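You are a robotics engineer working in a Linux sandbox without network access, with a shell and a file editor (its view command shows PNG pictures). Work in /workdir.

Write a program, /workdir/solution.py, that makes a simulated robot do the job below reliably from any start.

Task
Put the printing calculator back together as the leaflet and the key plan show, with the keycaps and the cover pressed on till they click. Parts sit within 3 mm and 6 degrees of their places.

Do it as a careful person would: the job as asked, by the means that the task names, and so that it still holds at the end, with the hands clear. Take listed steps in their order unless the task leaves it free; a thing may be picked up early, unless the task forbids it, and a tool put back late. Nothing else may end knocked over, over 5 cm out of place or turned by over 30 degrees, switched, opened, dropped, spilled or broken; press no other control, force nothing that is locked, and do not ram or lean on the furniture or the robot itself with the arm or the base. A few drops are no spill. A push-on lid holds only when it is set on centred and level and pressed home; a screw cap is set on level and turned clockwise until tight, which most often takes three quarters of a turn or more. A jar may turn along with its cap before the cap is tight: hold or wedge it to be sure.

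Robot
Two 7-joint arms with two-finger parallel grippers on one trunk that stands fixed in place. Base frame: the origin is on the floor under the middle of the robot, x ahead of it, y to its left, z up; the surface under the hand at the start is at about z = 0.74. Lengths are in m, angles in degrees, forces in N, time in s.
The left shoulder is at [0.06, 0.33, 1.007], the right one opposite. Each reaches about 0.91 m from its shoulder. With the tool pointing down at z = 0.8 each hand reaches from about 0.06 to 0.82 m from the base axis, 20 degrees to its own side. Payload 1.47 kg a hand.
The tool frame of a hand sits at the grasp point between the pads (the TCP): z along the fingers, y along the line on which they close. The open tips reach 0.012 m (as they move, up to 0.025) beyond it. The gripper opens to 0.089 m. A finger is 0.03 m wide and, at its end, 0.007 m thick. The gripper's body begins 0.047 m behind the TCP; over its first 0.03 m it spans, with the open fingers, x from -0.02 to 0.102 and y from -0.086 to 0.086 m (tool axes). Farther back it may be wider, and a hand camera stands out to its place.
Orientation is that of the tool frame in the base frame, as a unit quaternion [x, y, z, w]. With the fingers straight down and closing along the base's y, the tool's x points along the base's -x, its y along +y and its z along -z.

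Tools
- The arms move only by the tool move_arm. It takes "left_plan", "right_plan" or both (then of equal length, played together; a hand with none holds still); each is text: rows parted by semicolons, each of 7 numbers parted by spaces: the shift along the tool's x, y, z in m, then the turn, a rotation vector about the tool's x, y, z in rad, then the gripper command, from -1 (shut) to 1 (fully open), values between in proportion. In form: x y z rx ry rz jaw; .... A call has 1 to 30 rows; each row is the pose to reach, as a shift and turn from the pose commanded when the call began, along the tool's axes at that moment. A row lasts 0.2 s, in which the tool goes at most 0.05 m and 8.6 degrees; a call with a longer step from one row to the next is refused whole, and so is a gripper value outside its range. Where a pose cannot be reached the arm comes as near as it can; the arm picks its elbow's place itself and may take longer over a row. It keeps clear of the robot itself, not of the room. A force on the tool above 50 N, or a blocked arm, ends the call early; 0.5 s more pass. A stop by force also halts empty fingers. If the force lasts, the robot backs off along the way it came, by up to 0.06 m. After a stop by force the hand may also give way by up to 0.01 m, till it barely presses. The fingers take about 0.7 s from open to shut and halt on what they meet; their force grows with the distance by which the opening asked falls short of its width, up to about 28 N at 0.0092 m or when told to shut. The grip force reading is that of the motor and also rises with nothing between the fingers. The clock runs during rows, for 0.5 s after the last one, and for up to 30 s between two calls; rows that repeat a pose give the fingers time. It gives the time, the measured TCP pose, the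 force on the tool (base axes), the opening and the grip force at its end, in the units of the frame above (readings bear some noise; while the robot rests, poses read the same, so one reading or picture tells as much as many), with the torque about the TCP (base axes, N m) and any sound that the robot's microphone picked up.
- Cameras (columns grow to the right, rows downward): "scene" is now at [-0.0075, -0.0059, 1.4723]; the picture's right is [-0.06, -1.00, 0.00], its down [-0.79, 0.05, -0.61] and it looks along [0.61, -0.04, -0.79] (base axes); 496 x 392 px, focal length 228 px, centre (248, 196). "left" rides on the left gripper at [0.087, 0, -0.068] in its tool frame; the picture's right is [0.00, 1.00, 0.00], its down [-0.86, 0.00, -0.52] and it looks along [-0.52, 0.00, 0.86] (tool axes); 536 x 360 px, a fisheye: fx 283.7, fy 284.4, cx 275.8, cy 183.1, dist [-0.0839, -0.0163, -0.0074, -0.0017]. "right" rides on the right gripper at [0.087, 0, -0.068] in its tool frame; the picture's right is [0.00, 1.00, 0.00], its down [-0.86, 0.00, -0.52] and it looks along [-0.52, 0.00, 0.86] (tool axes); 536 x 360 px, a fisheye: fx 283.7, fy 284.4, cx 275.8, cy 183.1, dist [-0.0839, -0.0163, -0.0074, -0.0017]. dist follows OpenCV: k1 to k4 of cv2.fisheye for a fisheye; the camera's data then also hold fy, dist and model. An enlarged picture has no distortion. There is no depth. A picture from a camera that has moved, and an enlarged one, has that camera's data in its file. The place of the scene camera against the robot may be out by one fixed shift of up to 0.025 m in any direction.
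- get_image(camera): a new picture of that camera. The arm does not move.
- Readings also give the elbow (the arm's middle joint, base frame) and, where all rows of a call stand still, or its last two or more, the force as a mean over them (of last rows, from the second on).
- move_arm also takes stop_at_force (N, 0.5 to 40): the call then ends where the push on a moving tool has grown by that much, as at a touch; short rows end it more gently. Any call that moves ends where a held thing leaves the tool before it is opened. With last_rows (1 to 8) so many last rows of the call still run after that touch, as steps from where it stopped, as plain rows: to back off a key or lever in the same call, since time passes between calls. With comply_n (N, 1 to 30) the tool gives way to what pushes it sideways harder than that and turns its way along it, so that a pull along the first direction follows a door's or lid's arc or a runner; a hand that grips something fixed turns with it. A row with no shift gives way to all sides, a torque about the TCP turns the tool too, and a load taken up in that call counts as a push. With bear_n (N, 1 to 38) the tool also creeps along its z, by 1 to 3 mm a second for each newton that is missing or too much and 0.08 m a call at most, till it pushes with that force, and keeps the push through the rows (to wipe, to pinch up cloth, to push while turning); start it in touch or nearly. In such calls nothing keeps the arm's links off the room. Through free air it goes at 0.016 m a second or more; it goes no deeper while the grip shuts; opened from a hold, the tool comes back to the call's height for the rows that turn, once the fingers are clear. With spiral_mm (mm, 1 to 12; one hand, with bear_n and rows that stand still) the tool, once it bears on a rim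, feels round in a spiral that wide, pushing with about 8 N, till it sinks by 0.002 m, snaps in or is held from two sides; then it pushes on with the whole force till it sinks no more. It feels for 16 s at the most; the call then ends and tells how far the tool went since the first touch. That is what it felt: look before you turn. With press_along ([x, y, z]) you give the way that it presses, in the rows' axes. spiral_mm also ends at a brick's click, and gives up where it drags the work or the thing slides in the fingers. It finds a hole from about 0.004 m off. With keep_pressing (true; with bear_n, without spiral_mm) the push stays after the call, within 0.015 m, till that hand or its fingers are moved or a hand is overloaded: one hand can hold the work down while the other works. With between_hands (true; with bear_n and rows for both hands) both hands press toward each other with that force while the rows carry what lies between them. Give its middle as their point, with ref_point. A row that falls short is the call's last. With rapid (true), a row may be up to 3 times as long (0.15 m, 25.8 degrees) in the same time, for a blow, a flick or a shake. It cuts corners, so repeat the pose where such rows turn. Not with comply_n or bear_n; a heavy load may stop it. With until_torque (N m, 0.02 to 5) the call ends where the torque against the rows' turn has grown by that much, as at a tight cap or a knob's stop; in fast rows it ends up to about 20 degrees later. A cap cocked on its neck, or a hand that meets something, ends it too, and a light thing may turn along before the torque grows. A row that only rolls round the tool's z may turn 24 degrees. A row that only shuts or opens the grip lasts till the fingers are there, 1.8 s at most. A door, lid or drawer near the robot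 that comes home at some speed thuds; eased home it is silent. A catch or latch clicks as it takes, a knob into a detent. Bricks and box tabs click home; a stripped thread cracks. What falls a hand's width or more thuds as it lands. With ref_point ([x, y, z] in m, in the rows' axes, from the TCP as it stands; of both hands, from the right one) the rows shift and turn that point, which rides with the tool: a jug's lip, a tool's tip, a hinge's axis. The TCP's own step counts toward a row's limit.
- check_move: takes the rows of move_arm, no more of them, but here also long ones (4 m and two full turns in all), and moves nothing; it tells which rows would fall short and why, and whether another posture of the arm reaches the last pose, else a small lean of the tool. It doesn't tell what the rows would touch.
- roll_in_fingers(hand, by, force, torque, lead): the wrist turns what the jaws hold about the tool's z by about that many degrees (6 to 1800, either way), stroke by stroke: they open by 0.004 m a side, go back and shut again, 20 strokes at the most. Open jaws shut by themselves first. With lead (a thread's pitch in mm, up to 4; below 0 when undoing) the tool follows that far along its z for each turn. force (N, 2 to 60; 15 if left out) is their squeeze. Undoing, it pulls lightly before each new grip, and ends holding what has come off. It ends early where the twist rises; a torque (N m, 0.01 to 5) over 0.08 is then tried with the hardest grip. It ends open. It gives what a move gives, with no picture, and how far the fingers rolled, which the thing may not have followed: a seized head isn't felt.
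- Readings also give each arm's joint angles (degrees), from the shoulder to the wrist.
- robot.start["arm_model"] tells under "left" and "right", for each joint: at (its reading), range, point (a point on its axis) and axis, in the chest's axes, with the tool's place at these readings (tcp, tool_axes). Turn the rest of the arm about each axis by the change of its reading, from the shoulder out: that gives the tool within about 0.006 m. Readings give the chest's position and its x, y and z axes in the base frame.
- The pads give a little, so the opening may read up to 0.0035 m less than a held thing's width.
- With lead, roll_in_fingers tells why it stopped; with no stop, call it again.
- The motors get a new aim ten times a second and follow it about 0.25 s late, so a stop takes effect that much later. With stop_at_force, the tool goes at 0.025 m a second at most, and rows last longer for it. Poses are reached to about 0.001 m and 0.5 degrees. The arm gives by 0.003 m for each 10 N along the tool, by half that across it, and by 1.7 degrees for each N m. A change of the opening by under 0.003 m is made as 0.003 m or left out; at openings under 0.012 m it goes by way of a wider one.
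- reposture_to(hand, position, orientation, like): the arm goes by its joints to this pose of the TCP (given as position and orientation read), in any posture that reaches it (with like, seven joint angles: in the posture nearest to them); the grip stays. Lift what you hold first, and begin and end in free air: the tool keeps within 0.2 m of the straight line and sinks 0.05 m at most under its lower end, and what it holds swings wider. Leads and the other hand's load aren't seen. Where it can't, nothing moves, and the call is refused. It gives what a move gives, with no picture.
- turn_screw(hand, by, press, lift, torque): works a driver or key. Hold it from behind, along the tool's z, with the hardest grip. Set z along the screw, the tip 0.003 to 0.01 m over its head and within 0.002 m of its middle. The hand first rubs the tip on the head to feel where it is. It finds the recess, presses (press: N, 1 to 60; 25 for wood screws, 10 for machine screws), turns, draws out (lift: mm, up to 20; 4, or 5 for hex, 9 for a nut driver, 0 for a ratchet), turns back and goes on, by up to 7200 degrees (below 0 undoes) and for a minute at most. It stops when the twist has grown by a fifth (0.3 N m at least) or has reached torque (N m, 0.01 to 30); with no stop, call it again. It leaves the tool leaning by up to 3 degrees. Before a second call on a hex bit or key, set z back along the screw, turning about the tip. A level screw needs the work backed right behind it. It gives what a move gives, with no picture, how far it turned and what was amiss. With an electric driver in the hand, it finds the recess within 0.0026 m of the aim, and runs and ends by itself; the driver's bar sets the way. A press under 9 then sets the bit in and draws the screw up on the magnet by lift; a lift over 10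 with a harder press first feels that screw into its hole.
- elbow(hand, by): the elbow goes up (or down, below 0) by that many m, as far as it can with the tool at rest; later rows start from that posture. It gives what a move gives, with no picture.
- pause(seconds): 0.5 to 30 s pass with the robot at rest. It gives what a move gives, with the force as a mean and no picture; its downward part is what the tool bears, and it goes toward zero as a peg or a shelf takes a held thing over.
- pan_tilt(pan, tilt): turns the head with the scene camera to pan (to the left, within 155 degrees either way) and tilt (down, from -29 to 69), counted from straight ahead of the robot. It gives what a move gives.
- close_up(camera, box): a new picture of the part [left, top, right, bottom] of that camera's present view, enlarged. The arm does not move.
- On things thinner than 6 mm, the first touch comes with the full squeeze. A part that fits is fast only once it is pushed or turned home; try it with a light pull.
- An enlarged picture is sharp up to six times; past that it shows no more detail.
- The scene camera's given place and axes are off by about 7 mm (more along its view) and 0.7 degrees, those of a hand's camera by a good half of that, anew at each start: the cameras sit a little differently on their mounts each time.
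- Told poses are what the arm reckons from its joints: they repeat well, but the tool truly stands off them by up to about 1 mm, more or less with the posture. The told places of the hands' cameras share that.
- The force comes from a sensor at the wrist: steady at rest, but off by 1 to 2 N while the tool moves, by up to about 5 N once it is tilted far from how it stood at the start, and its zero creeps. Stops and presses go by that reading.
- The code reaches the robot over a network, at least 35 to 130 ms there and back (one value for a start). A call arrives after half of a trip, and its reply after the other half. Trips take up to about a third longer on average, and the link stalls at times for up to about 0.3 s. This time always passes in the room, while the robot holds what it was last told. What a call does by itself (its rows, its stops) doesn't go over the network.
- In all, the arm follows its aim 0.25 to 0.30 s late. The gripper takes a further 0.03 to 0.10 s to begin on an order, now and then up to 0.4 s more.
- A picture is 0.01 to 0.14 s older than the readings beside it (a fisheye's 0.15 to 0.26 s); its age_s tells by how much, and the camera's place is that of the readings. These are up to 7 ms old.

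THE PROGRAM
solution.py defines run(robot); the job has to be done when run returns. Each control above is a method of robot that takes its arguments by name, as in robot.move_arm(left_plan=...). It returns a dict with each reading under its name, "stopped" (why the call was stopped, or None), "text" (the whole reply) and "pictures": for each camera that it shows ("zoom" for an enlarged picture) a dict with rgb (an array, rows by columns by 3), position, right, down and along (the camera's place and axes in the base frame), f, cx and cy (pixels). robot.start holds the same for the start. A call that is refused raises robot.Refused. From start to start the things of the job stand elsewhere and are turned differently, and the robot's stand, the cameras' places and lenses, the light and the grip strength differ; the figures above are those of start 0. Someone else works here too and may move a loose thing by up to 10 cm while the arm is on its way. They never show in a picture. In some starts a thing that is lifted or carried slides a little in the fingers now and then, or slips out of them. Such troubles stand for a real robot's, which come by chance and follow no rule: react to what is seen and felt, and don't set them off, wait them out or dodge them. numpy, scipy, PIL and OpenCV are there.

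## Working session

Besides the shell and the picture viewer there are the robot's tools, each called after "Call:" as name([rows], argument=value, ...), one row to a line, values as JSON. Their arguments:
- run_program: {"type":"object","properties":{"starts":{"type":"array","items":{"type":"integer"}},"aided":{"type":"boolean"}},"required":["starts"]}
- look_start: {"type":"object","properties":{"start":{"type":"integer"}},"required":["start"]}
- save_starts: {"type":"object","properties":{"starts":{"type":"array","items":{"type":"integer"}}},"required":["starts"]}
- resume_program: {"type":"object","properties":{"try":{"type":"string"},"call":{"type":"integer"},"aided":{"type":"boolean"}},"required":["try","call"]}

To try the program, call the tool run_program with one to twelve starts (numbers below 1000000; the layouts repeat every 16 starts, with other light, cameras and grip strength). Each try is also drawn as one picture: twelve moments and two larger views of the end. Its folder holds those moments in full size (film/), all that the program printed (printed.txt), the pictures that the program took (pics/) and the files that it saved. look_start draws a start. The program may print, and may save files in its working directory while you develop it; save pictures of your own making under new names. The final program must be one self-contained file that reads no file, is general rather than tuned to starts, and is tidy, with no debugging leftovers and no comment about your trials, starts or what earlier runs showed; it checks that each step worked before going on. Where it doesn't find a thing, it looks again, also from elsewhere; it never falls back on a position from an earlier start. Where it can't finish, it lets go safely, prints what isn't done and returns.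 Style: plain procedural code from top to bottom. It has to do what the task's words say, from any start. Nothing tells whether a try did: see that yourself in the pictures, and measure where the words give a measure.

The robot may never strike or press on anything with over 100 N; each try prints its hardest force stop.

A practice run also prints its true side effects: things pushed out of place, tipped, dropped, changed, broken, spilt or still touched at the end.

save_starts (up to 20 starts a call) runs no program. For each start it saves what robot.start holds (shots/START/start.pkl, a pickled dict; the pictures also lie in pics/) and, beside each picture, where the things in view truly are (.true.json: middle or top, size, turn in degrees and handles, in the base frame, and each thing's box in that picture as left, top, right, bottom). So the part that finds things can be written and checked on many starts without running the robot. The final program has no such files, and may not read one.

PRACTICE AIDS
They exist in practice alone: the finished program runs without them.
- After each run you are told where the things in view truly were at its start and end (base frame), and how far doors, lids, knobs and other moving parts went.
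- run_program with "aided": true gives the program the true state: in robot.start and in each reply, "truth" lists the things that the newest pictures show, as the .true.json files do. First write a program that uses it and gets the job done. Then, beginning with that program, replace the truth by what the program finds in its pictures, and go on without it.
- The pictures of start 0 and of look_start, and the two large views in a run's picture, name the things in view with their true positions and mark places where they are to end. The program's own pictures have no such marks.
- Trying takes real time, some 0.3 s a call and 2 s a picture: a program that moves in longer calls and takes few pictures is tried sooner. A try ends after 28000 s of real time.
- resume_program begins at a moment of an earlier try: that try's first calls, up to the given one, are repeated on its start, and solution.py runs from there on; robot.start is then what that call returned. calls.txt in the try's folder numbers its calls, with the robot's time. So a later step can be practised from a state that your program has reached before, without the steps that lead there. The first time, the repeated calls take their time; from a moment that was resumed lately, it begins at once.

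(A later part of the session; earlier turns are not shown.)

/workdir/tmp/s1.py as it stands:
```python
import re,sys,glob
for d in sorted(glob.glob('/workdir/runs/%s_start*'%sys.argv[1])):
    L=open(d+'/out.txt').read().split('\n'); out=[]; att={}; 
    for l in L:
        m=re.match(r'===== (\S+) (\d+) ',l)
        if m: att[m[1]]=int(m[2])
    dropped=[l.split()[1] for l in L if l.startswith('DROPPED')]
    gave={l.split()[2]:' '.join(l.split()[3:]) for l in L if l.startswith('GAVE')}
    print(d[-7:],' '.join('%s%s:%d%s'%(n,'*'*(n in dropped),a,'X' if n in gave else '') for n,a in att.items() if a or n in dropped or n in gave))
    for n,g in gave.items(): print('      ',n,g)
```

Call:
run_program(starts=[92,93,94,96,97,102,99,100,111])

```text
start 92: the program ran to its end; ended at 1002 s after 735 calls; force stops 0; side effects: none; picture: runs/030_start92/film.png
truly, at the start (base frame, m): printing calculator middle [0.593, -0.074, 0.765], turned -91.0 degrees; platen roller middle [0.772, -0.051, 0.748], turned -92.0 degrees; ink cartridge middle [0.675, -0.261, 0.751], turned -43.0 degrees; tally roll middle [0.755, -0.237, 0.764], turned 131.0 degrees; number keycap middle [0.712, 0.228, 0.747], turned -179.0 degrees; number keycap middle [0.656, 0.216, 0.747], turned -51.0 degrees; number keycap middle [0.689, 0.044, 0.747], turned 46.0 degrees; number keycap middle [0.599, 0.23, 0.747], turned -154.0 degrees; number keycap middle [0.612, 0.156, 0.747], turned 156.0 degrees; number keycap middle [0.532, 0.128, 0.747], turned 2.0 degrees; number keycap middle [0.508, 0.067, 0.747], turned 3.0 degrees; number keycap middle [0.423, 0.288, 0.747], turned 25.0 degrees; number keycap middle [0.439, 0.125, 0.747], turned 151.0 degrees; number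 keycap middle [0.724, 0.091, 0.747], turned -101.0 degrees; number keycap middle [0.448, 0.078, 0.747], turned -68.0 degrees; number keycap middle [0.593, 0.062, 0.747], turned -126.0 degrees
truly, at the end (base frame, m): printing calculator middle [0.593, -0.074, 0.765], turned -91.0 degrees; platen roller middle [0.625, -0.051, 0.784], turned -91.0 degrees; ink cartridge middle [0.624, -0.118, 0.781], turned 89.0 degrees; tally roll middle [0.687, -0.05, 0.794], turned 89.0 degrees; number keycap middle [0.546, -0.042, 0.78], turned -91.0 degrees; number keycap middle [0.492, -0.041, 0.78], turned -91.0 degrees; number keycap middle [0.519, -0.015, 0.78], turned -91.0 degrees; number keycap middle [0.573, -0.042, 0.78], turned -91.0 degrees; number keycap middle [0.518, -0.069, 0.78], turned -91.0 degrees; number keycap middle [0.573, -0.015, 0.78], turned -91.0 degrees; number keycap middle [0.491, -0.068, 0.78], turned -91.0 degrees; number keycap middle [0.546, -0.015, 0.78], turned -91.0 degrees; number keycap middle [0.572, -0.069, 0.78], turned -91.0 degrees; number keycap middle [0.519, -0.042, 0.78], turned -91.0 degrees; number keycap middle [0.492, -0.014, 0.78], turned -91.0 degrees; number keycap middle [0.545, -0.069, 0.78], turned -91.0 degrees
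All parts are in their seats.

start 93: the program ran to its end; ended at 1297 s after 919 calls; force stops 0; side effects: none; picture: runs/030_start93/film.png
truly, at the start (base frame, m): printing calculator middle [0.455, -0.059, 0.765], turned 70.0 degrees; platen roller middle [0.35, -0.253, 0.748], turned 10.0 degrees; ink cartridge middle [0.679, -0.246, 0.751], turned -86.0 degrees; tally roll middle [0.428, -0.529, 0.764], turned 160.0 degrees; number keycap middle [0.381, 0.198, 0.747], turned -160.0 degrees; number keycap middle [0.427, 0.15, 0.747], turned -47.0 degrees; number keycap middle [0.558, 0.087, 0.747], turned 179.0 degrees; number keycap middle [0.334, 0.228, 0.747], turned 0.0 degrees; number keycap middle [0.461, 0.198, 0.747], turned -120.0 degrees; number keycap middle [0.663, -0.027, 0.747], turned -14.0 degrees; number keycap middle [0.326, 0.147, 0.747], turned -90.0 degrees; number keycap middle [0.502, 0.185, 0.747], turned -136.0 degrees; number keycap middle [0.626, 0.233, 0.747], turned -141.0 degrees; number keycap middle [0.459, 0.111, 0.747], turned 106.0 degrees; number keycap middle [0.561, 0.155, 0.747], turned 79.0 degrees; number keycap middle [0.55, 0.222, 0.747], turned -67.0 degrees
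truly, at the end (base frame, m): printing calculator middle [0.455, -0.059, 0.765], turned 70.0 degrees; platen roller middle [0.418, -0.07, 0.784], turned 70.0 degrees; ink cartridge middle [0.44, -0.008, 0.781], turned -109.0 degrees; tally roll middle [0.359, -0.051, 0.794], turned -110.0 degrees; number keycap middle [0.49, -0.105, 0.78], turned 70.0 degrees; number keycap middle [0.541, -0.123, 0.78], turned 70.0 degrees; number keycap middle [0.506, -0.139, 0.78], turned 70.0 degrees; number keycap middle [0.464, -0.096, 0.78], turned 70.0 degrees; number keycap middle [0.524, -0.088, 0.78], turned 68.0 degrees; number keycap middle [0.455, -0.121, 0.78], turned 71.0 degrees; number keycap middle [0.55, -0.097, 0.78], turned 70.0 degrees; number keycap middle [0.481, -0.13, 0.78], turned 71.0 degrees; number keycap middle [0.474, -0.07, 0.78], turned 71.0 degrees; number keycap middle [0.515, -0.114, 0.78], turned 70.0 degrees; number keycap middle [0.532, -0.148, 0.78], turned 71.0 degrees; number keycap middle [0.499, -0.079, 0.78], turned 70.0 degrees
All parts are in their seats.

start 94: the program ran to its end; ended at 976 s after 722 calls; force stops 0; side effects: none; picture: runs/030_start94/film.png
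truly, at the start (base frame, m): printing calculator middle [0.581, -0.058, 0.765], turned -94.0 degrees; platen roller middle [0.58, -0.289, 0.752], turned -154.0 degrees; ink cartridge middle [0.435, -0.205, 0.751], turned 2.0 degrees; tally roll middle [0.712, -0.214, 0.764], turned 13.0 degrees; number keycap middle [0.462, 0.312, 0.747], turned -147.0 degrees; number keycap middle [0.682, 0.343, 0.747], turned -103.0 degrees; number keycap middle [0.478, 0.086, 0.747], turned 37.0 degrees; number keycap middle [0.701, 0.218, 0.747], turned -169.0 degrees; number keycap middle [0.596, 0.067, 0.747], turned 24.0 degrees; number keycap middle [0.464, 0.161, 0.747], turned 168.0 degrees; number keycap middle [0.642, 0.197, 0.747], turned 12.0 degrees; number keycap middle [0.565, 0.281, 0.747], turned -33.0 degrees; number keycap middle [0.612, 0.246, 0.747], turned -145.0 degrees; number keycap middle [0.597, 0.131, 0.747], turned 175.0 degrees; number keycap middle [0.518, 0.262, 0.747], turned 75.0 degrees; number keycap middle [0.522, 0.131, 0.747], turned -160.0 degrees
truly, at the end (base frame, m): printing calculator middle [0.581, -0.058, 0.765], turned -94.0 degrees; platen roller middle [0.613, -0.036, 0.784], turned -94.0 degrees; ink cartridge middle [0.608, -0.104, 0.781], turned 86.0 degrees; tally roll middle [0.675, -0.041, 0.794], turned 86.0 degrees; number keycap middle [0.535, -0.024, 0.78], turned -94.0 degrees; number keycap middle [0.481, -0.02, 0.78], turned -95.0 degrees; number keycap middle [0.51, 0.005, 0.78], turned -94.0 degrees; number keycap middle [0.562, -0.026, 0.78], turned -94.0 degrees; number keycap middle [0.506, -0.049, 0.78], turned -94.0 degrees; number keycap middle [0.564, 0.001, 0.78], turned -94.0 degrees; number keycap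 middle [0.479, -0.047, 0.78], turned -94.0 degrees; number keycap middle [0.537, 0.003, 0.78], turned -94.0 degrees; number keycap middle [0.56, -0.053, 0.78], turned -94.0 degrees; number keycap middle [0.508, -0.022, 0.78], turned -94.0 degrees; number keycap middle [0.483, 0.007, 0.78], turned -94.0 degrees; number keycap middle [0.533, -0.051, 0.78], turned -94.0 degrees
All parts are in their seats.

start 96: the program ran to its end; ended at 1010 s after 744 calls; force stops 0; side effects: none; picture: runs/030_start96/film.png
truly, at the start (base frame, m): printing calculator middle [0.545, 0.0, 0.765], turned -90.0 degrees; platen roller middle [0.523, -0.156, 0.751], turned 69.0 degrees; ink cartridge middle [0.618, -0.264, 0.751], turned 113.0 degrees; tally roll middle [0.467, -0.415, 0.764], turned 0.0 degrees; number keycap middle [0.457, 0.298, 0.747], turned -180.0 degrees; number keycap middle [0.551, 0.42, 0.747], turned -39.0 degrees; number keycap middle [0.43, 0.252, 0.747], turned 34.0 degrees; number keycap middle [0.518, 0.298, 0.747], turned 9.0 degrees; number keycap middle [0.408, 0.169, 0.747], turned -5.0 degrees; number keycap middle [0.595, 0.123, 0.747], turned 92.0 degrees; number keycap middle [0.438, 0.211, 0.747], turned 115.0 degrees; number keycap middle [0.385, 0.076, 0.747], turned -138.0 degrees; number keycap middle [0.713, 0.088, 0.747], turned -178.0 degrees; number keycap middle [0.535, 0.245, 0.747], turned 59.0 degrees; number keycap middle [0.646, 0.147, 0.747], turned -52.0 degrees; number keycap middle [0.57, 0.197, 0.747], turned -78.0 degrees
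truly, at the end (base frame, m): printing calculator middle [0.545, 0.0, 0.765], turned -90.0 degrees; platen roller middle [0.576, 0.024, 0.784], turned 90.0 degrees; ink cartridge middle [0.576, -0.044, 0.781], turned -90.0 degrees; tally roll middle [0.638, 0.024, 0.794], turned 90.0 degrees; number keycap middle [0.497, 0.031, 0.78], turned -89.0 degrees; number keycap middle [0.443, 0.031, 0.78], turned -90.0 degrees; number keycap middle [0.47, 0.058, 0.78], turned -90.0 degrees; number keycap middle [0.524, 0.031, 0.78], turned -91.0 degrees; number keycap middle [0.47, 0.004, 0.78], turned -90.0 degrees; number keycap middle [0.524, 0.058, 0.78], turned -91.0 degrees; number keycap middle [0.443, 0.004, 0.78], turned -90.0 degrees; number keycap middle [0.497, 0.058, 0.78], turned -90.0 degrees; number keycap middle [0.524, 0.004, 0.78], turned -90.0 degrees; number keycap middle [0.47, 0.031, 0.78], turned -90.0 degrees; number keycap middle [0.443, 0.058, 0.78], turned -90.0 degrees; number keycap middle [0.497, 0.004, 0.78], turned -90.0 degrees
All parts are in their seats.

start 97: the program ran to its end; ended at 1001 s after 739 calls; force stops 0; side effects: none; picture: runs/030_start97/film.png
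truly, at the start (base frame, m): printing calculator middle [0.594, -0.117, 0.765], turned -92.0 degrees; platen roller middle [0.46, -0.278, 0.748], turned 48.0 degrees; ink cartridge middle [0.724, -0.261, 0.751], turned -169.0 degrees; tally roll middle [0.504, -0.488, 0.764], turned 156.0 degrees; number keycap middle [0.704, 0.012, 0.747], turned -15.0 degrees; number keycap middle [0.513, 0.071, 0.747], turned -88.0 degrees; number keycap middle [0.654, 0.326, 0.747], turned 57.0 degrees; number keycap middle [0.567, 0.074, 0.747], turned 33.0 degrees; number keycap middle [0.583, 0.228, 0.747], turned -75.0 degrees; number keycap middle [0.431, -0.079, 0.747], turned 34.0 degrees; number keycap middle [0.648, 0.033, 0.747], turned 87.0 degrees; number keycap middle [0.684, 0.109, 0.747], turned -71.0 degrees; number keycap middle [0.57, 0.119, 0.747], turned -123.0 degrees; number keycap middle [0.621, 0.276, 0.747], turned 169.0 degrees; number keycap middle [0.682, 0.174, 0.747], turned -45.0 degrees; number keycap middle [0.552, 0.164, 0.747], turned -156.0 degrees
truly, at the end (base frame, m): printing calculator middle [0.594, -0.117, 0.765], turned -92.0 degrees; platen roller middle [0.626, -0.094, 0.784], turned 88.0 degrees; ink cartridge middle [0.623, -0.162, 0.781], turned -92.0 degrees; tally roll middle [0.688, -0.097, 0.794], turned 88.0 degrees; number keycap middle [0.547, -0.085, 0.78], turned -92.0 degrees; number keycap middle [0.493, -0.083, 0.78], turned -92.0 degrees; number keycap middle [0.521, -0.057, 0.78], turned -92.0 degrees; number keycap middle [0.574, -0.086, 0.78], turned -92.0 degrees; number keycap middle [0.519, -0.111, 0.78], turned -92.0 degrees; number keycap middle [0.575, -0.059, 0.78], turned -92.0 degrees; number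 keycap middle [0.492, -0.11, 0.78], turned -92.0 degrees; number keycap middle [0.548, -0.058, 0.78], turned -92.0 degrees; number keycap middle [0.573, -0.113, 0.78], turned -92.0 degrees; number keycap middle [0.52, -0.084, 0.78], turned -92.0 degrees; number keycap middle [0.494, -0.056, 0.78], turned -92.0 degrees; number keycap middle [0.546, -0.112, 0.78], turned -92.0 degrees
All parts are in their seats.

start 102: the program ran to its end; ended at 1493 s after 1072 calls; force stops 0; side effects: none; picture: runs/030_start102/film.png
truly, at the start (base frame, m): printing calculator middle [0.807, -0.027, 0.765], turned 179.0 degrees; platen roller middle [0.75, -0.319, 0.748], turned -136.0 degrees; ink cartridge middle [0.803, -0.21, 0.751], turned -71.0 degrees; tally roll middle [0.544, -0.225, 0.764], turned 20.0 degrees; number keycap middle [0.648, 0.143, 0.747], turned 106.0 degrees; number keycap middle [0.636, -0.121, 0.747], turned 89.0 degrees; number keycap middle [0.611, 0.233, 0.747], turned -1.0 degrees; number keycap middle [0.589, 0.056, 0.747], turned -100.0 degrees; number keycap middle [0.773, 0.276, 0.747], turned -112.0 degrees; number keycap middle [0.523, 0.299, 0.747], turned 82.0 degrees; number keycap middle [0.56, 0.211, 0.747], turned 145.0 degrees; number keycap middle [0.582, 0.01, 0.747], turned -80.0 degrees; number keycap middle [0.665, -0.173, 0.747], turned -99.0 degrees; number keycap middle [0.677, -0.007, 0.747], turned 147.0 degrees; number keycap middle [0.662, 0.083, 0.747], turned -148.0 degrees; number keycap middle [0.661, 0.19, 0.747], turned 159.0 degrees
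truly, at the end (base frame, m): printing calculator middle [0.645, -0.037, 0.765], turned 176.0 degrees; platen roller middle [0.668, -0.071, 0.784], turned 176.0 degrees; ink cartridge middle [0.598, -0.065, 0.781], turned -4.0 degrees; tally roll middle [0.662, -0.132, 0.794], turned 176.0 degrees; number keycap middle [0.68, 0.008, 0.78], turned 177.0 degrees; number keycap middle [0.684, 0.062, 0.78], turned 174.0 degrees; number keycap middle [0.709, 0.033, 0.78], turned 176.0 degrees; number keycap middle [0.678, -0.019, 0.78], turned 176.0 degrees; number keycap middle [0.655, 0.037, 0.78], turned 176.0 degrees; number keycap middle [0.705, -0.021, 0.78], turned 175.0 degrees; number keycap middle [0.657, 0.064, 0.78], turned 176.0 degrees; number keycap middle [0.707, 0.006, 0.78], turned 175.0 degrees; number keycap middle [0.651, -0.017, 0.78], turned 176.0 degrees; number keycap middle [0.682, 0.035, 0.78], turned 177.0 degrees; number keycap middle [0.711, 0.06, 0.78], turned 176.0 degrees; number keycap middle [0.653, 0.01, 0.78], turned 176.0 degrees
All parts are in their seats.

start 99: the program ran to its end; ended at 1101 s after 791 calls; force stops 0; side effects: none; picture: runs/030_start99/film.png
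truly, at the start (base frame, m): printing calculator middle [0.647, 0.063, 0.765], turned -95.0 degrees; platen roller middle [0.5, -0.265, 0.748], turned -170.0 degrees; ink cartridge middle [0.76, 0.196, 0.751], turned -12.0 degrees; tally roll middle [0.498, -0.13, 0.764], turned -1.0 degrees; number keycap middle [0.55, 0.217, 0.747], turned 60.0 degrees; number keycap middle [0.808, 0.132, 0.747], turned 11.0 degrees; number keycap middle [0.526, 0.3, 0.747], turned 146.0 degrees; number keycap middle [0.658, 0.392, 0.747], turned -40.0 degrees; number keycap middle [0.503, 0.419, 0.747], turned -36.0 degrees; number keycap middle [0.653, 0.317, 0.747], turned 106.0 degrees; number keycap middle [0.583, 0.266, 0.747], turned -51.0 degrees; number keycap middle [0.663, 0.212, 0.747], turned 115.0 degrees; number keycap middle [0.519, -0.059, 0.747], turned -152.0 degrees; number keycap middle [0.488, 0.114, 0.747], turned 127.0 degrees; number keycap middle [0.739, 0.339, 0.747], turned -11.0 degrees; number keycap middle [0.592, 0.217, 0.747], turned -83.0 degrees
truly, at the end (base frame, m): printing calculator middle [0.647, 0.063, 0.765], turned -95.0 degrees; platen roller middle [0.68, 0.086, 0.784], turned -95.0 degrees; ink cartridge middle [0.674, 0.016, 0.781], turned -94.0 degrees; tally roll middle [0.741, 0.08, 0.794], turned 85.0 degrees; number keycap middle [0.601, 0.098, 0.78], turned -94.0 degrees; number keycap middle [0.548, 0.103, 0.78], turned -95.0 degrees; number keycap middle [0.577, 0.127, 0.78], turned -95.0 degrees; number keycap middle [0.628, 0.096, 0.78], turned -95.0 degrees; number keycap middle [0.572, 0.073, 0.78], turned -95.0 degrees; number keycap middle [0.631, 0.123, 0.78], turned -95.0 degrees; number keycap middle [0.545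, 0.076, 0.78], turned -95.0 degrees; number keycap middle [0.604, 0.125, 0.78], turned -95.0 degrees; number keycap middle [0.626, 0.069, 0.78], turned -95.0 degrees; number keycap middle [0.575, 0.1, 0.78], turned -95.0 degrees; number keycap middle [0.55, 0.129, 0.78], turned -95.0 degrees; number keycap middle [0.599, 0.071, 0.78], turned -95.0 degrees
All parts are in their seats.

start 100: the program ran to its end; ended at 1075 s after 749 calls; force stops 0; side effects: none; picture: runs/030_start100/film.png
truly, at the start (base frame, m): printing calculator middle [0.697, -0.073, 0.765], turned -89.0 degrees; platen roller middle [0.843, -0.266, 0.748], turned -59.0 degrees; ink cartridge middle [0.569, -0.207, 0.751], turned -154.0 degrees; tally roll middle [0.535, -0.294, 0.764], turned -19.0 degrees; number keycap middle [0.61, 0.164, 0.747], turned 162.0 degrees; number keycap middle [0.773, 0.072, 0.747], turned 70.0 degrees; number keycap middle [0.617, 0.108, 0.747], turned 87.0 degrees; number keycap middle [0.768, 0.295, 0.747], turned -78.0 degrees; number keycap middle [0.678, 0.351, 0.747], turned 67.0 degrees; number keycap middle [0.533, 0.047, 0.747], turned -6.0 degrees; number keycap middle [0.527, -0.007, 0.747], turned 19.0 degrees; number keycap middle [0.866, 0.111, 0.747], turned -114.0 degrees; number keycap middle [0.687, 0.082, 0.747], turned -103.0 degrees; number keycap middle [0.671, 0.146, 0.747], turned 57.0 degrees; number keycap middle [0.624, 0.22, 0.747], turned 170.0 degrees; number keycap middle [0.706, 0.302, 0.747], turned 132.0 degrees
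truly, at the end (base frame, m): printing calculator middle [0.697, -0.073, 0.765], turned -89.0 degrees; platen roller middle [0.728, -0.049, 0.784], turned 91.0 degrees; ink cartridge middle [0.729, -0.117, 0.781], turned -89.0 degrees; tally roll middle [0.789, -0.047, 0.794], turned -89.0 degrees; number keycap middle [0.649, -0.042, 0.78], turned -90.0 degrees; number keycap middle [0.595, -0.043, 0.78], turned -90.0 degrees; number keycap middle [0.621, -0.015, 0.78], turned -88.0 degrees; number keycap middle [0.676, -0.042, 0.78], turned -89.0 degrees; number keycap middle [0.622, -0.069, 0.78], turned -89.0 degrees; number keycap middle [0.675, -0.015, 0.78], turned -89.0 degrees; number keycap middle [0.595, -0.07, 0.78], turned -90.0 degrees; number keycap middle [0.648, -0.015, 0.78], turned -89.0 degrees; number keycap middle [0.676, -0.069, 0.78], turned -89.0 degrees; number keycap middle [0.622, -0.042, 0.78], turned -89.0 degrees; number keycap middle [0.594, -0.016, 0.78], turned -89.0 degrees; number keycap middle [0.649, -0.069, 0.78], turned -90.0 degrees
All parts are in their seats.

start 111: the program ran to its end; ended at 953 s after 699 calls; force stops 0; side effects: none; picture: runs/030_start111/film.png
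truly, at the start (base frame, m): printing calculator middle [0.54, 0.064, 0.765], turned -176.0 degrees; platen roller middle [0.72, -0.096, 0.748], turned -156.0 degrees; ink cartridge middle [0.43, -0.149, 0.751], turned -91.0 degrees; tally roll middle [0.457, -0.247, 0.764], turned 102.0 degrees; number keycap middle [0.695, 0.003, 0.747], turned -65.0 degrees; number keycap middle [0.413, 0.185, 0.747], turned 150.0 degrees; number keycap middle [0.733, 0.232, 0.747], turned -129.0 degrees; number keycap middle [0.658, 0.354, 0.747], turned 160.0 degrees; number keycap middle [0.74, 0.302, 0.747], turned 170.0 degrees; number keycap middle [0.498, 0.333, 0.747], turned 156.0 degrees; number keycap middle [0.678, 0.206, 0.747], turned 128.0 degrees; number keycap middle [0.457, 0.271, 0.747], turned 106.0 degrees; number keycap middle [0.408, 0.0, 0.747], turned -107.0 degrees; number keycap middle [0.5, 0.261, 0.747], turned -89.0 degrees; number keycap middle [0.747, 0.138, 0.747], turned 134.0 degrees; number keycap middle [0.645, 0.277, 0.747], turned 26.0 degrees
truly, at the end (base frame, m): printing calculator middle [0.54, 0.064, 0.765], turned -176.0 degrees; platen roller middle [0.568, 0.035, 0.784], turned -176.0 degrees; ink cartridge middle [0.499, 0.03, 0.781], turned -176.0 degrees; tally roll middle [0.572, -0.026, 0.794], turned -175.0 degrees; number keycap middle [0.568, 0.114, 0.78], turned -177.0 degrees; number keycap middle [0.564, 0.168, 0.78], turned -176.0 degrees; number keycap middle [0.593, 0.143, 0.78], turned -176.0 degrees; number keycap middle [0.57, 0.087, 0.78], turned -176.0 degrees; number keycap middle [0.539, 0.139, 0.78], turned -175.0 degrees; number keycap middle [0.597, 0.09, 0.78], turned -176.0 degrees; number keycap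 middle [0.537, 0.166, 0.78], turned -176.0 degrees; number keycap middle [0.595, 0.116, 0.78], turned -176.0 degrees; number keycap middle [0.543, 0.085, 0.78], turned -175.0 degrees; number keycap middle [0.566, 0.141, 0.78], turned -175.0 degrees; number keycap middle [0.59, 0.17, 0.78], turned -175.0 degrees; number keycap middle [0.541, 0.112, 0.78], turned -176.0 degrees
All parts are in their seats.
```

```bash
cd /workdir; cp -r src old/src11; python tmp/s1.py 030; for s in 92 93 94 96 97 102 99 100 111; do echo "## $s $(grep -c 'left the tool' runs/030_start$s/out.txt)"; grep -B2 -E "FAILED|NOT HELD|REFUSED|nudge" runs/030_start$s/out.txt | grep -v -E '\[#|^--' | cut -c1-130 ; done | head -70
```

```text
tart100 
tart102 2:1 00:1
tart111 
start92 
start93 9:3 1:1
start94 
start96 3:1
start97 roll:1
start99 7:2
## 92 0
## 93 4
   put down l t 466.2 err [0. 0. 0.] 0.00 F [-1.0, -3.7, 0.0] gap 0.0 STOP   q 
      AT [574.  117.1 900.8] [22.2, 20.0, 0.3, 102.1, -0.1, 58.0, 98.3] stopped (left hand): the held thing left the tool; the com
   FAILED 9
   shut l t 584.1 err [0.2 0.2 0.1] 0.33 F [0.6, -0.5, -0.7] gap 0.018    q 
   lifted l t 587.0 err [ 0.1 -0.1 -0. ] 0.33 F [0.7, -0.5, -0.7] gap 0.018    q 
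   REFUSED [601.3  49.2 900. ] [ 28.  21.   0. 135.   0. -32.   2.] [47.7, 59.3, -18.4, 43.2, -15.1, 95.5, -62.1]
   read 9 1.00 facing [0.86]
   FAILED 9
   lifted r t 892.1 err [0. 0. 0.] 0.00 F [-0.4, 0.5, 0.1] gap 0.0 STOP   q 
      AT [556.1  96.3 809.4] [39.0, 45.9, 2.4, 76.4, -2.2, 57.7, -47.3] stopped in row 4 (right hand): the held thing left the too
   FAILED 1
   shut l t 935.3 err [ 0.46 -0.12 -0.22] 0.30 F [-0.2, -0.4, -0.4] gap 0.018    q 
   lifted l t 938.1 err [-0.04  0.18  0.38] 0.30 F [-0.2, -0.2, -0.1] gap 0.018    q 
   REFUSED [554.63  90.98 900.  ] [12. 36.  0. 81.  0. 87. 61.] [-42.8, 27.9, 43.9, 135.2, -68.9, -26.9, 17.0]
## 94 0
## 96 0
   read . 0.25 facing [0.84]
   FAILED 3
## 97 0
   located roll 1 share 0.06 [ 504.5  -487.28  764.46    0.01   -0.    156.59] off [ 0.06  0.19 -0.  ] up [ 0. -0.  1.]
   FAILED roll
## 102 2
   read 2 0.99 facing [0.92]
   down short 0.2 r t 1090.4 err [-0.05 -0.19  0.15] 0.22 F [0.2, 1.2, 0.5] gap 0.0259    q 
   NOT HELD r t 1091.8 err [-0.05 -0.19  0.15] 0.22 F [0.4, 1.2, 0.3] gap 0.0147    q 
   FAILED 2
## 99 2
## 100 0
## 111 0
```

View /workdir/runs/030_start102/film.png

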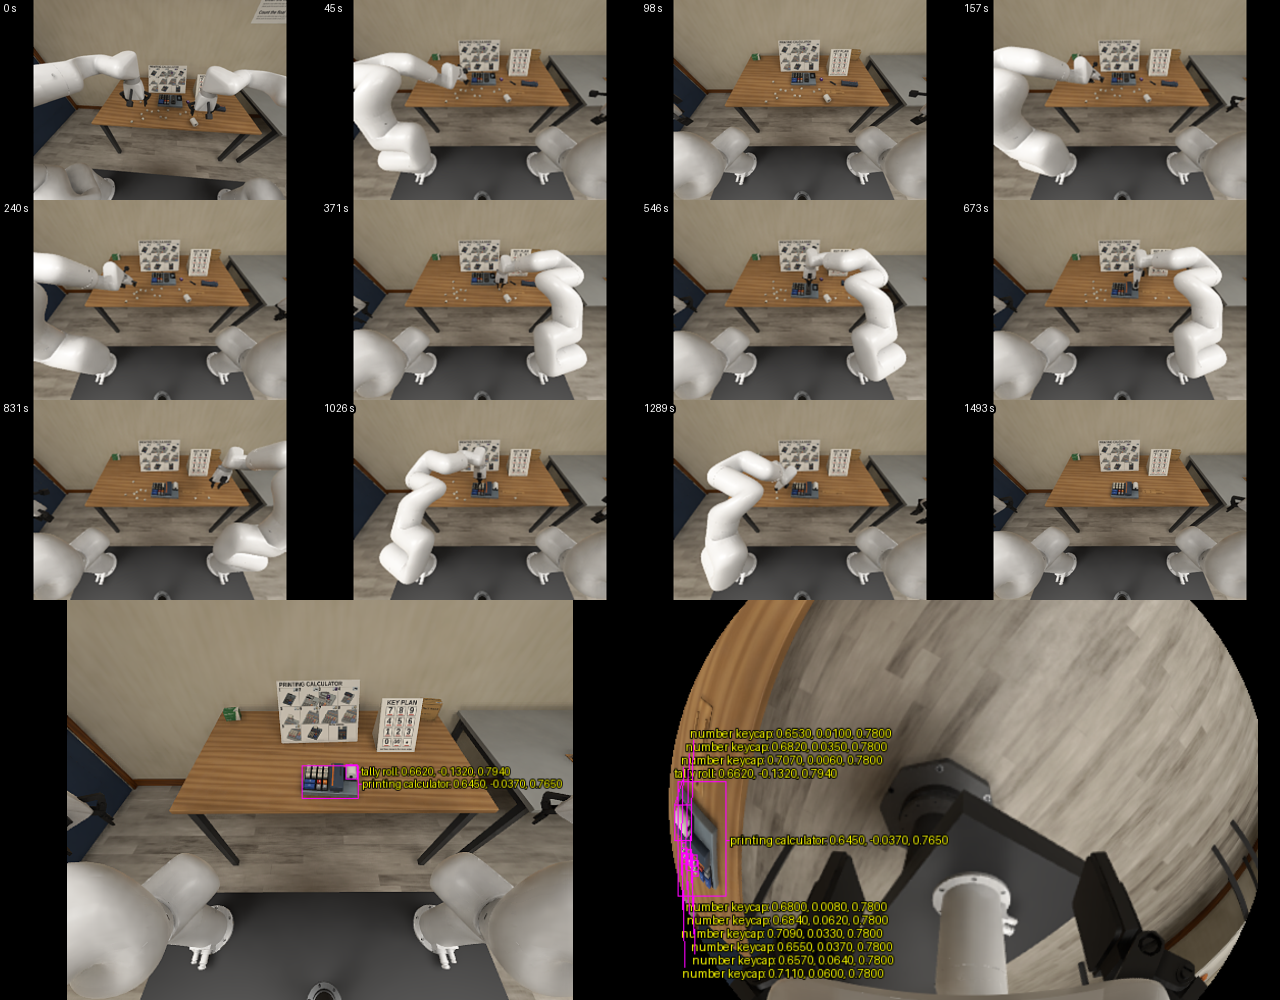

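```bash
cd /workdir && f() { grep -v 'calc share' | cut -c1-140 | awk '/\[#/{gsub(/[^0-9]/,"",$1); printf "%s ", $1; next} {print}'; }; sed -n '/===== 2 0/,/===== 3 0/p' runs/030_start102/out.txt | f | head -30; echo ...; sed -n '/===== 00 0/,/===== \. 0/p' runs/030_start102/out.txt | f | head -22; echo ....; sed -n '/===== 9 1/,/===== 9 3/p' runs/030_start93/out.txt | f | tail -32
```

```text
===== 2 0 1071.6
   plan 2 right cost 5.2 [   3.53    0.     28.     -0.   -170.     -0.  ] [419. -86.] [610. -37.] [681.8   35.5  787.38]
   spotted 1.0408905744552612
   located 2 1 share 0.90 [ 559.03 -300.96  747.65   -0.02   -0.01  102.64] off [-0.67 -0.9   0.07] up [-0. -0.  1.]
140    read 2 0.99 facing [0.92]
   down short 0.2 r t 1090.4 err [-0.05 -0.19  0.15] 0.22 F [0.2, 1.2, 0.5] gap 0.0259    q 
   NOT HELD r t 1091.8 err [-0.05 -0.19  0.15] 0.22 F [0.4, 1.2, 0.3] gap 0.0147    q 
   FAILED 2
===== 2 1 1094.6
   calculator found 0.9814126394052045
   rest 0.8230096101760864
survey: kept ['0', '.', '3'] leads [('cap', [630.0, 224.0]), ('cap', [540.0, -398.0]), ('cap', [756.0, 272.0]), ('2', [559.0, -301.0])]
141    spotted 1.0247766971588135
   located cap 1 share 1.00 [ 538.26 -396.64  747.48   -0.      0.      6.36] off [-1.24  1.36 -0.02] up [-0. -0.  1.]
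142    read 2 0.99 facing [1.]
   spotted 1.012802243232727
   located cap 1 share 1.00 [628.96 222.11 749.04 -53.24  78.1   53.19] off [-0.54 -2.39  1.54] up [-1. -0.  0.]
143    read 4 0.17 facing [0.01]
   spotted 1.0092766284942627
   located cap 1 share 0.99 [628.78 222.02 749.27 -53.1   78.17  53.13] off [-0.72 -2.48  1.77] up [-1.  0.  0.]
144    read socket 0.78 facing [-0.46]
   plan 2 right cost 5.2 [  -4.47    0.     28.     -0.   -170.     -0.  ] [399. -80.] [616. -36.] [681.8   35.5  787.38]
   spotted 1.031793475151062
   located 2 1 share 0.94 [ 537.15 -398.02  747.64   -0.02    0.     96.19] off [-1.12 -1.37  0.16] up [-0. -0.  1.]
145    read 2 0.99 facing [0.9]
   down short -0.1 r t 1144.5 err [-0.03 -0.25 -0.14] 0.24 F [0.5, 1.1, 0.5] gap 0.0255    q 
   shut r t 1147.5 err [-0.03 -0.25 -0.04] 0.24 F [0.3, 0.9, 0.6] gap 0.0178    q 
   lifted r t 1150.3 err [ 0.17  0.45 -0.14] 0.24 F [0.2, 1.2, 0.4] gap 0.0178    q 
   arrived r t 1158.4 err [-0.05 -1.    0.35] 0.12 F [0.2, 1.1, 0.7] gap 0.0178    q 
   held 2 share 1.00 (0.0, 0.0) change [-1.27 -0.11  0.68  0.12 -0.74 -0.27]
...
===== 00 0 1277.5
   direct inf aside 9.66151357610853 tumbled True
   plan 00 left cost 9.7 [  20.74    0.     20.01 -159.66   -0.     83.11] [496.  96.] [372. -18.] [620. 160. 749.]
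   spotted 1.002882719039917
   located 00 1 share 0.97 [628.93 221.34 749.27  53.   -78.2   53.01] off [ 0.15 -0.68 -0.01] up [1. 0. 0.]
172    read 9 0.48 facing [0.09]
   down short -0.4 l t 1292.5 err [-0.12  0.14 -0.41] 0.16 F [0.3, 0.7, -0.5] gap 0.0259    q 
   shut l t 1295.4 err [-0.12  0.14 -0.31] 0.08 F [0.2, 1.0, -0.6] gap 0.0178    q 
   lifted l t 1298.2 err [-0.22 -0.56  0.19] 0.08 F [0.0, 0.9, -1.0] gap 0.0178    q 
   put down l t 1305.6 err [-0.14 -0.34 -0.13] 0.15 F [0.0, 1.2, 0.1] gap 0.0178    q 
   set down l t 1309.3 err [-0.44 -0.04  0.07] 0.15 F [0.2, 1.4, 0.3] gap 0.0178    q 
   spotted 1.0204449892044067
   located 00 1 share 0.98 [619.8  160.1  749.04 -21.08 -88.16 -21.1 ] off [-0.2   0.1   0.04] up [1. 0. 0.]
173    read socket 0.62 facing [-0.09]
   direct inf aside 13.854451819462922 tumbled True
   plan 00 left cost 13.9 [  18.51    0.     22.24 -171.67   -0.     54.13] [354. -40.] [564.  67.] [620.  160.  747.5]
   spotted 0.9881051182746887
   located 00 1 share 1.00 [619.25 160.71 749.19 -20.97 -88.16 -20.99] off [-0.54  0.61  0.16] up [1. 0. 0.]
174    read 00 0.56 facing [0.14]
===== 00 1 1317.9
   calculator found 0.9836660617059891
   rest 0.8185462951660156
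....
   plan 9 left cost 14.3 [  20.74    0.     20.01   -0.   -125.     -0.  ] [627. -62.] [397.   4.] [620.   40.  747.5]
   spotted 1.043581247329712
   located 9 1 share 0.89 [620.06  38.57 748.86  62.75 -73.23  62.77] off [ 0.36 -1.49 -0.18] up [ 1. -0.  0.]
76    read 9 0.98 facing [0.88]
   down short -0.0 l t 581.1 err [ 0.2  0.3 -0. ] 0.34 F [1.0, -0.2, -0.7] gap 0.0261    q 
   shut l t 584.1 err [0.2 0.2 0.1] 0.33 F [0.6, -0.5, -0.7] gap 0.018    q 
   lifted l t 587.0 err [ 0.1 -0.1 -0. ] 0.33 F [0.7, -0.5, -0.7] gap 0.018    q 
   REFUSED [601.3  49.2 900. ] [ 28.  21.   0. 135.   0. -32.   2.] [47.7, 59.3, -18.4, 43.2, -15.1, 95.5, -62.1]
   put down l t 597.2 err [ 0.3  -0.1  -0.28] 0.08 F [0.3, -0.6, -0.4] gap 0.018    q 
   set down l t 601.0 err [ 0.2  -0.3   1.02] 0.27 F [0.1, -1.4, 2.1] gap 0.018    q 
   spotted 1.0346496105194092
   located 9 1 share 1.00 [619.39  40.09 747.78   0.04  -0.01 153.53] off [-0.61  0.09  0.28] up [ 0. -0.  1.]
77    read 9 0.99 facing [0.99]
   plan 9 right cost 2.8 [  -0.     -0.     26.08 -127.28  127.28    0.  ] [595.  30.] [416. -52.] [474.24 -70.1  787.44]
   spotted 1.0346975326538086
   located 9 1 share 0.91 [617.73  41.1  748.09   0.03  -0.03 153.3 ] off [-1.66  1.01  0.31] up [ 0. -0.  1.]
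78    read 9 1.00 facing [0.86]
   down short 0.0 r t 625.5 err [-0.34  0.11  0.04] 0.15 F [-0.2, 0.0, 0.5] gap 0.0261    q 
   shut r t 628.0 err [-0.34  0.11  0.14] 0.15 F [-0.2, -0.1, 0.4] gap 0.018    q 
   lifted r t 630.8 err [-0.34 -0.29  0.24] 0.15 F [-0.3, 0.0, 0.4] gap 0.018    q 
   arrived r t 636.8 err [-0.07 -0.3  -0.45] 0.12 F [-0.3, 0.1, 0.6] gap 0.018    q 
   held 9 share 0.98 (0.0, 0.0) change [ 0.21 -0.73 -1.06 -0.07  0.6   0.08]
79 80    held 9 share 0.99 (0.0, 0.0) change [ 0.68 -0.22 -0.34  0.06  0.41 -0.04]
81 82    trial [0. 0.] short 0.1 r t 643.0 err [ 0.3  -0.22  0.06] 0.20 F [-0.2, 0.0, 0.7] gap 0.018    q 
   held 9 share 0.75 (9.0, 9.0) change False
83    put down r t 650.2 err [-0.29  0.26  0.49] 0.23 F [0.2, 0.1, 0.5] gap 0.018    q 
   set down r t 653.9 err [ 0.11 -0.14  0.19] 0.23 F [-0.5, -0.1, 0.6] gap 0.018    q 
   spotted 1.0357744693756104
   located 9 1 share 0.89 [617.59  41.68 748.39   0.02  -0.04 153.25] off [-0.15  0.58  0.3 ] up [ 0. -0.  1.]
84    read 9 1.00 facing [0.86]
   FAILED 9
===== 9 3 656.8
```

```bash
cd /workdir && ls && cat build.sh && wc -l src/*.py solution.py
```

```text
build.sh
dev
old
pics
runs
shots
solution.py
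src
start0
tmp
#!/bin/bash
# build.sh [final] : concatenates src into solution.py
cd /workdir
if [ "$1" = final ]; then cat src/[a-w]_*.py | grep -v '# DBG$' > solution.py; else cat src/[a-w]_*.py dev/dbg.py > solution.py; fi
python -c "compile(open('solution.py').read(),'s','exec')" && wc -l solution.py
    75 src/a_geo.py
    97 src/b_arm.py
    77 src/c_cam.py
   217 src/d_models.py
   249 src/e_see.py
   116 src/f_room.py
   222 src/g_plan.py
    71 src/h_survey.py
   298 src/i_look.py
   254 src/j_hands.py
   232 src/k_run.py
  1943 solution.py
  3851 total
```

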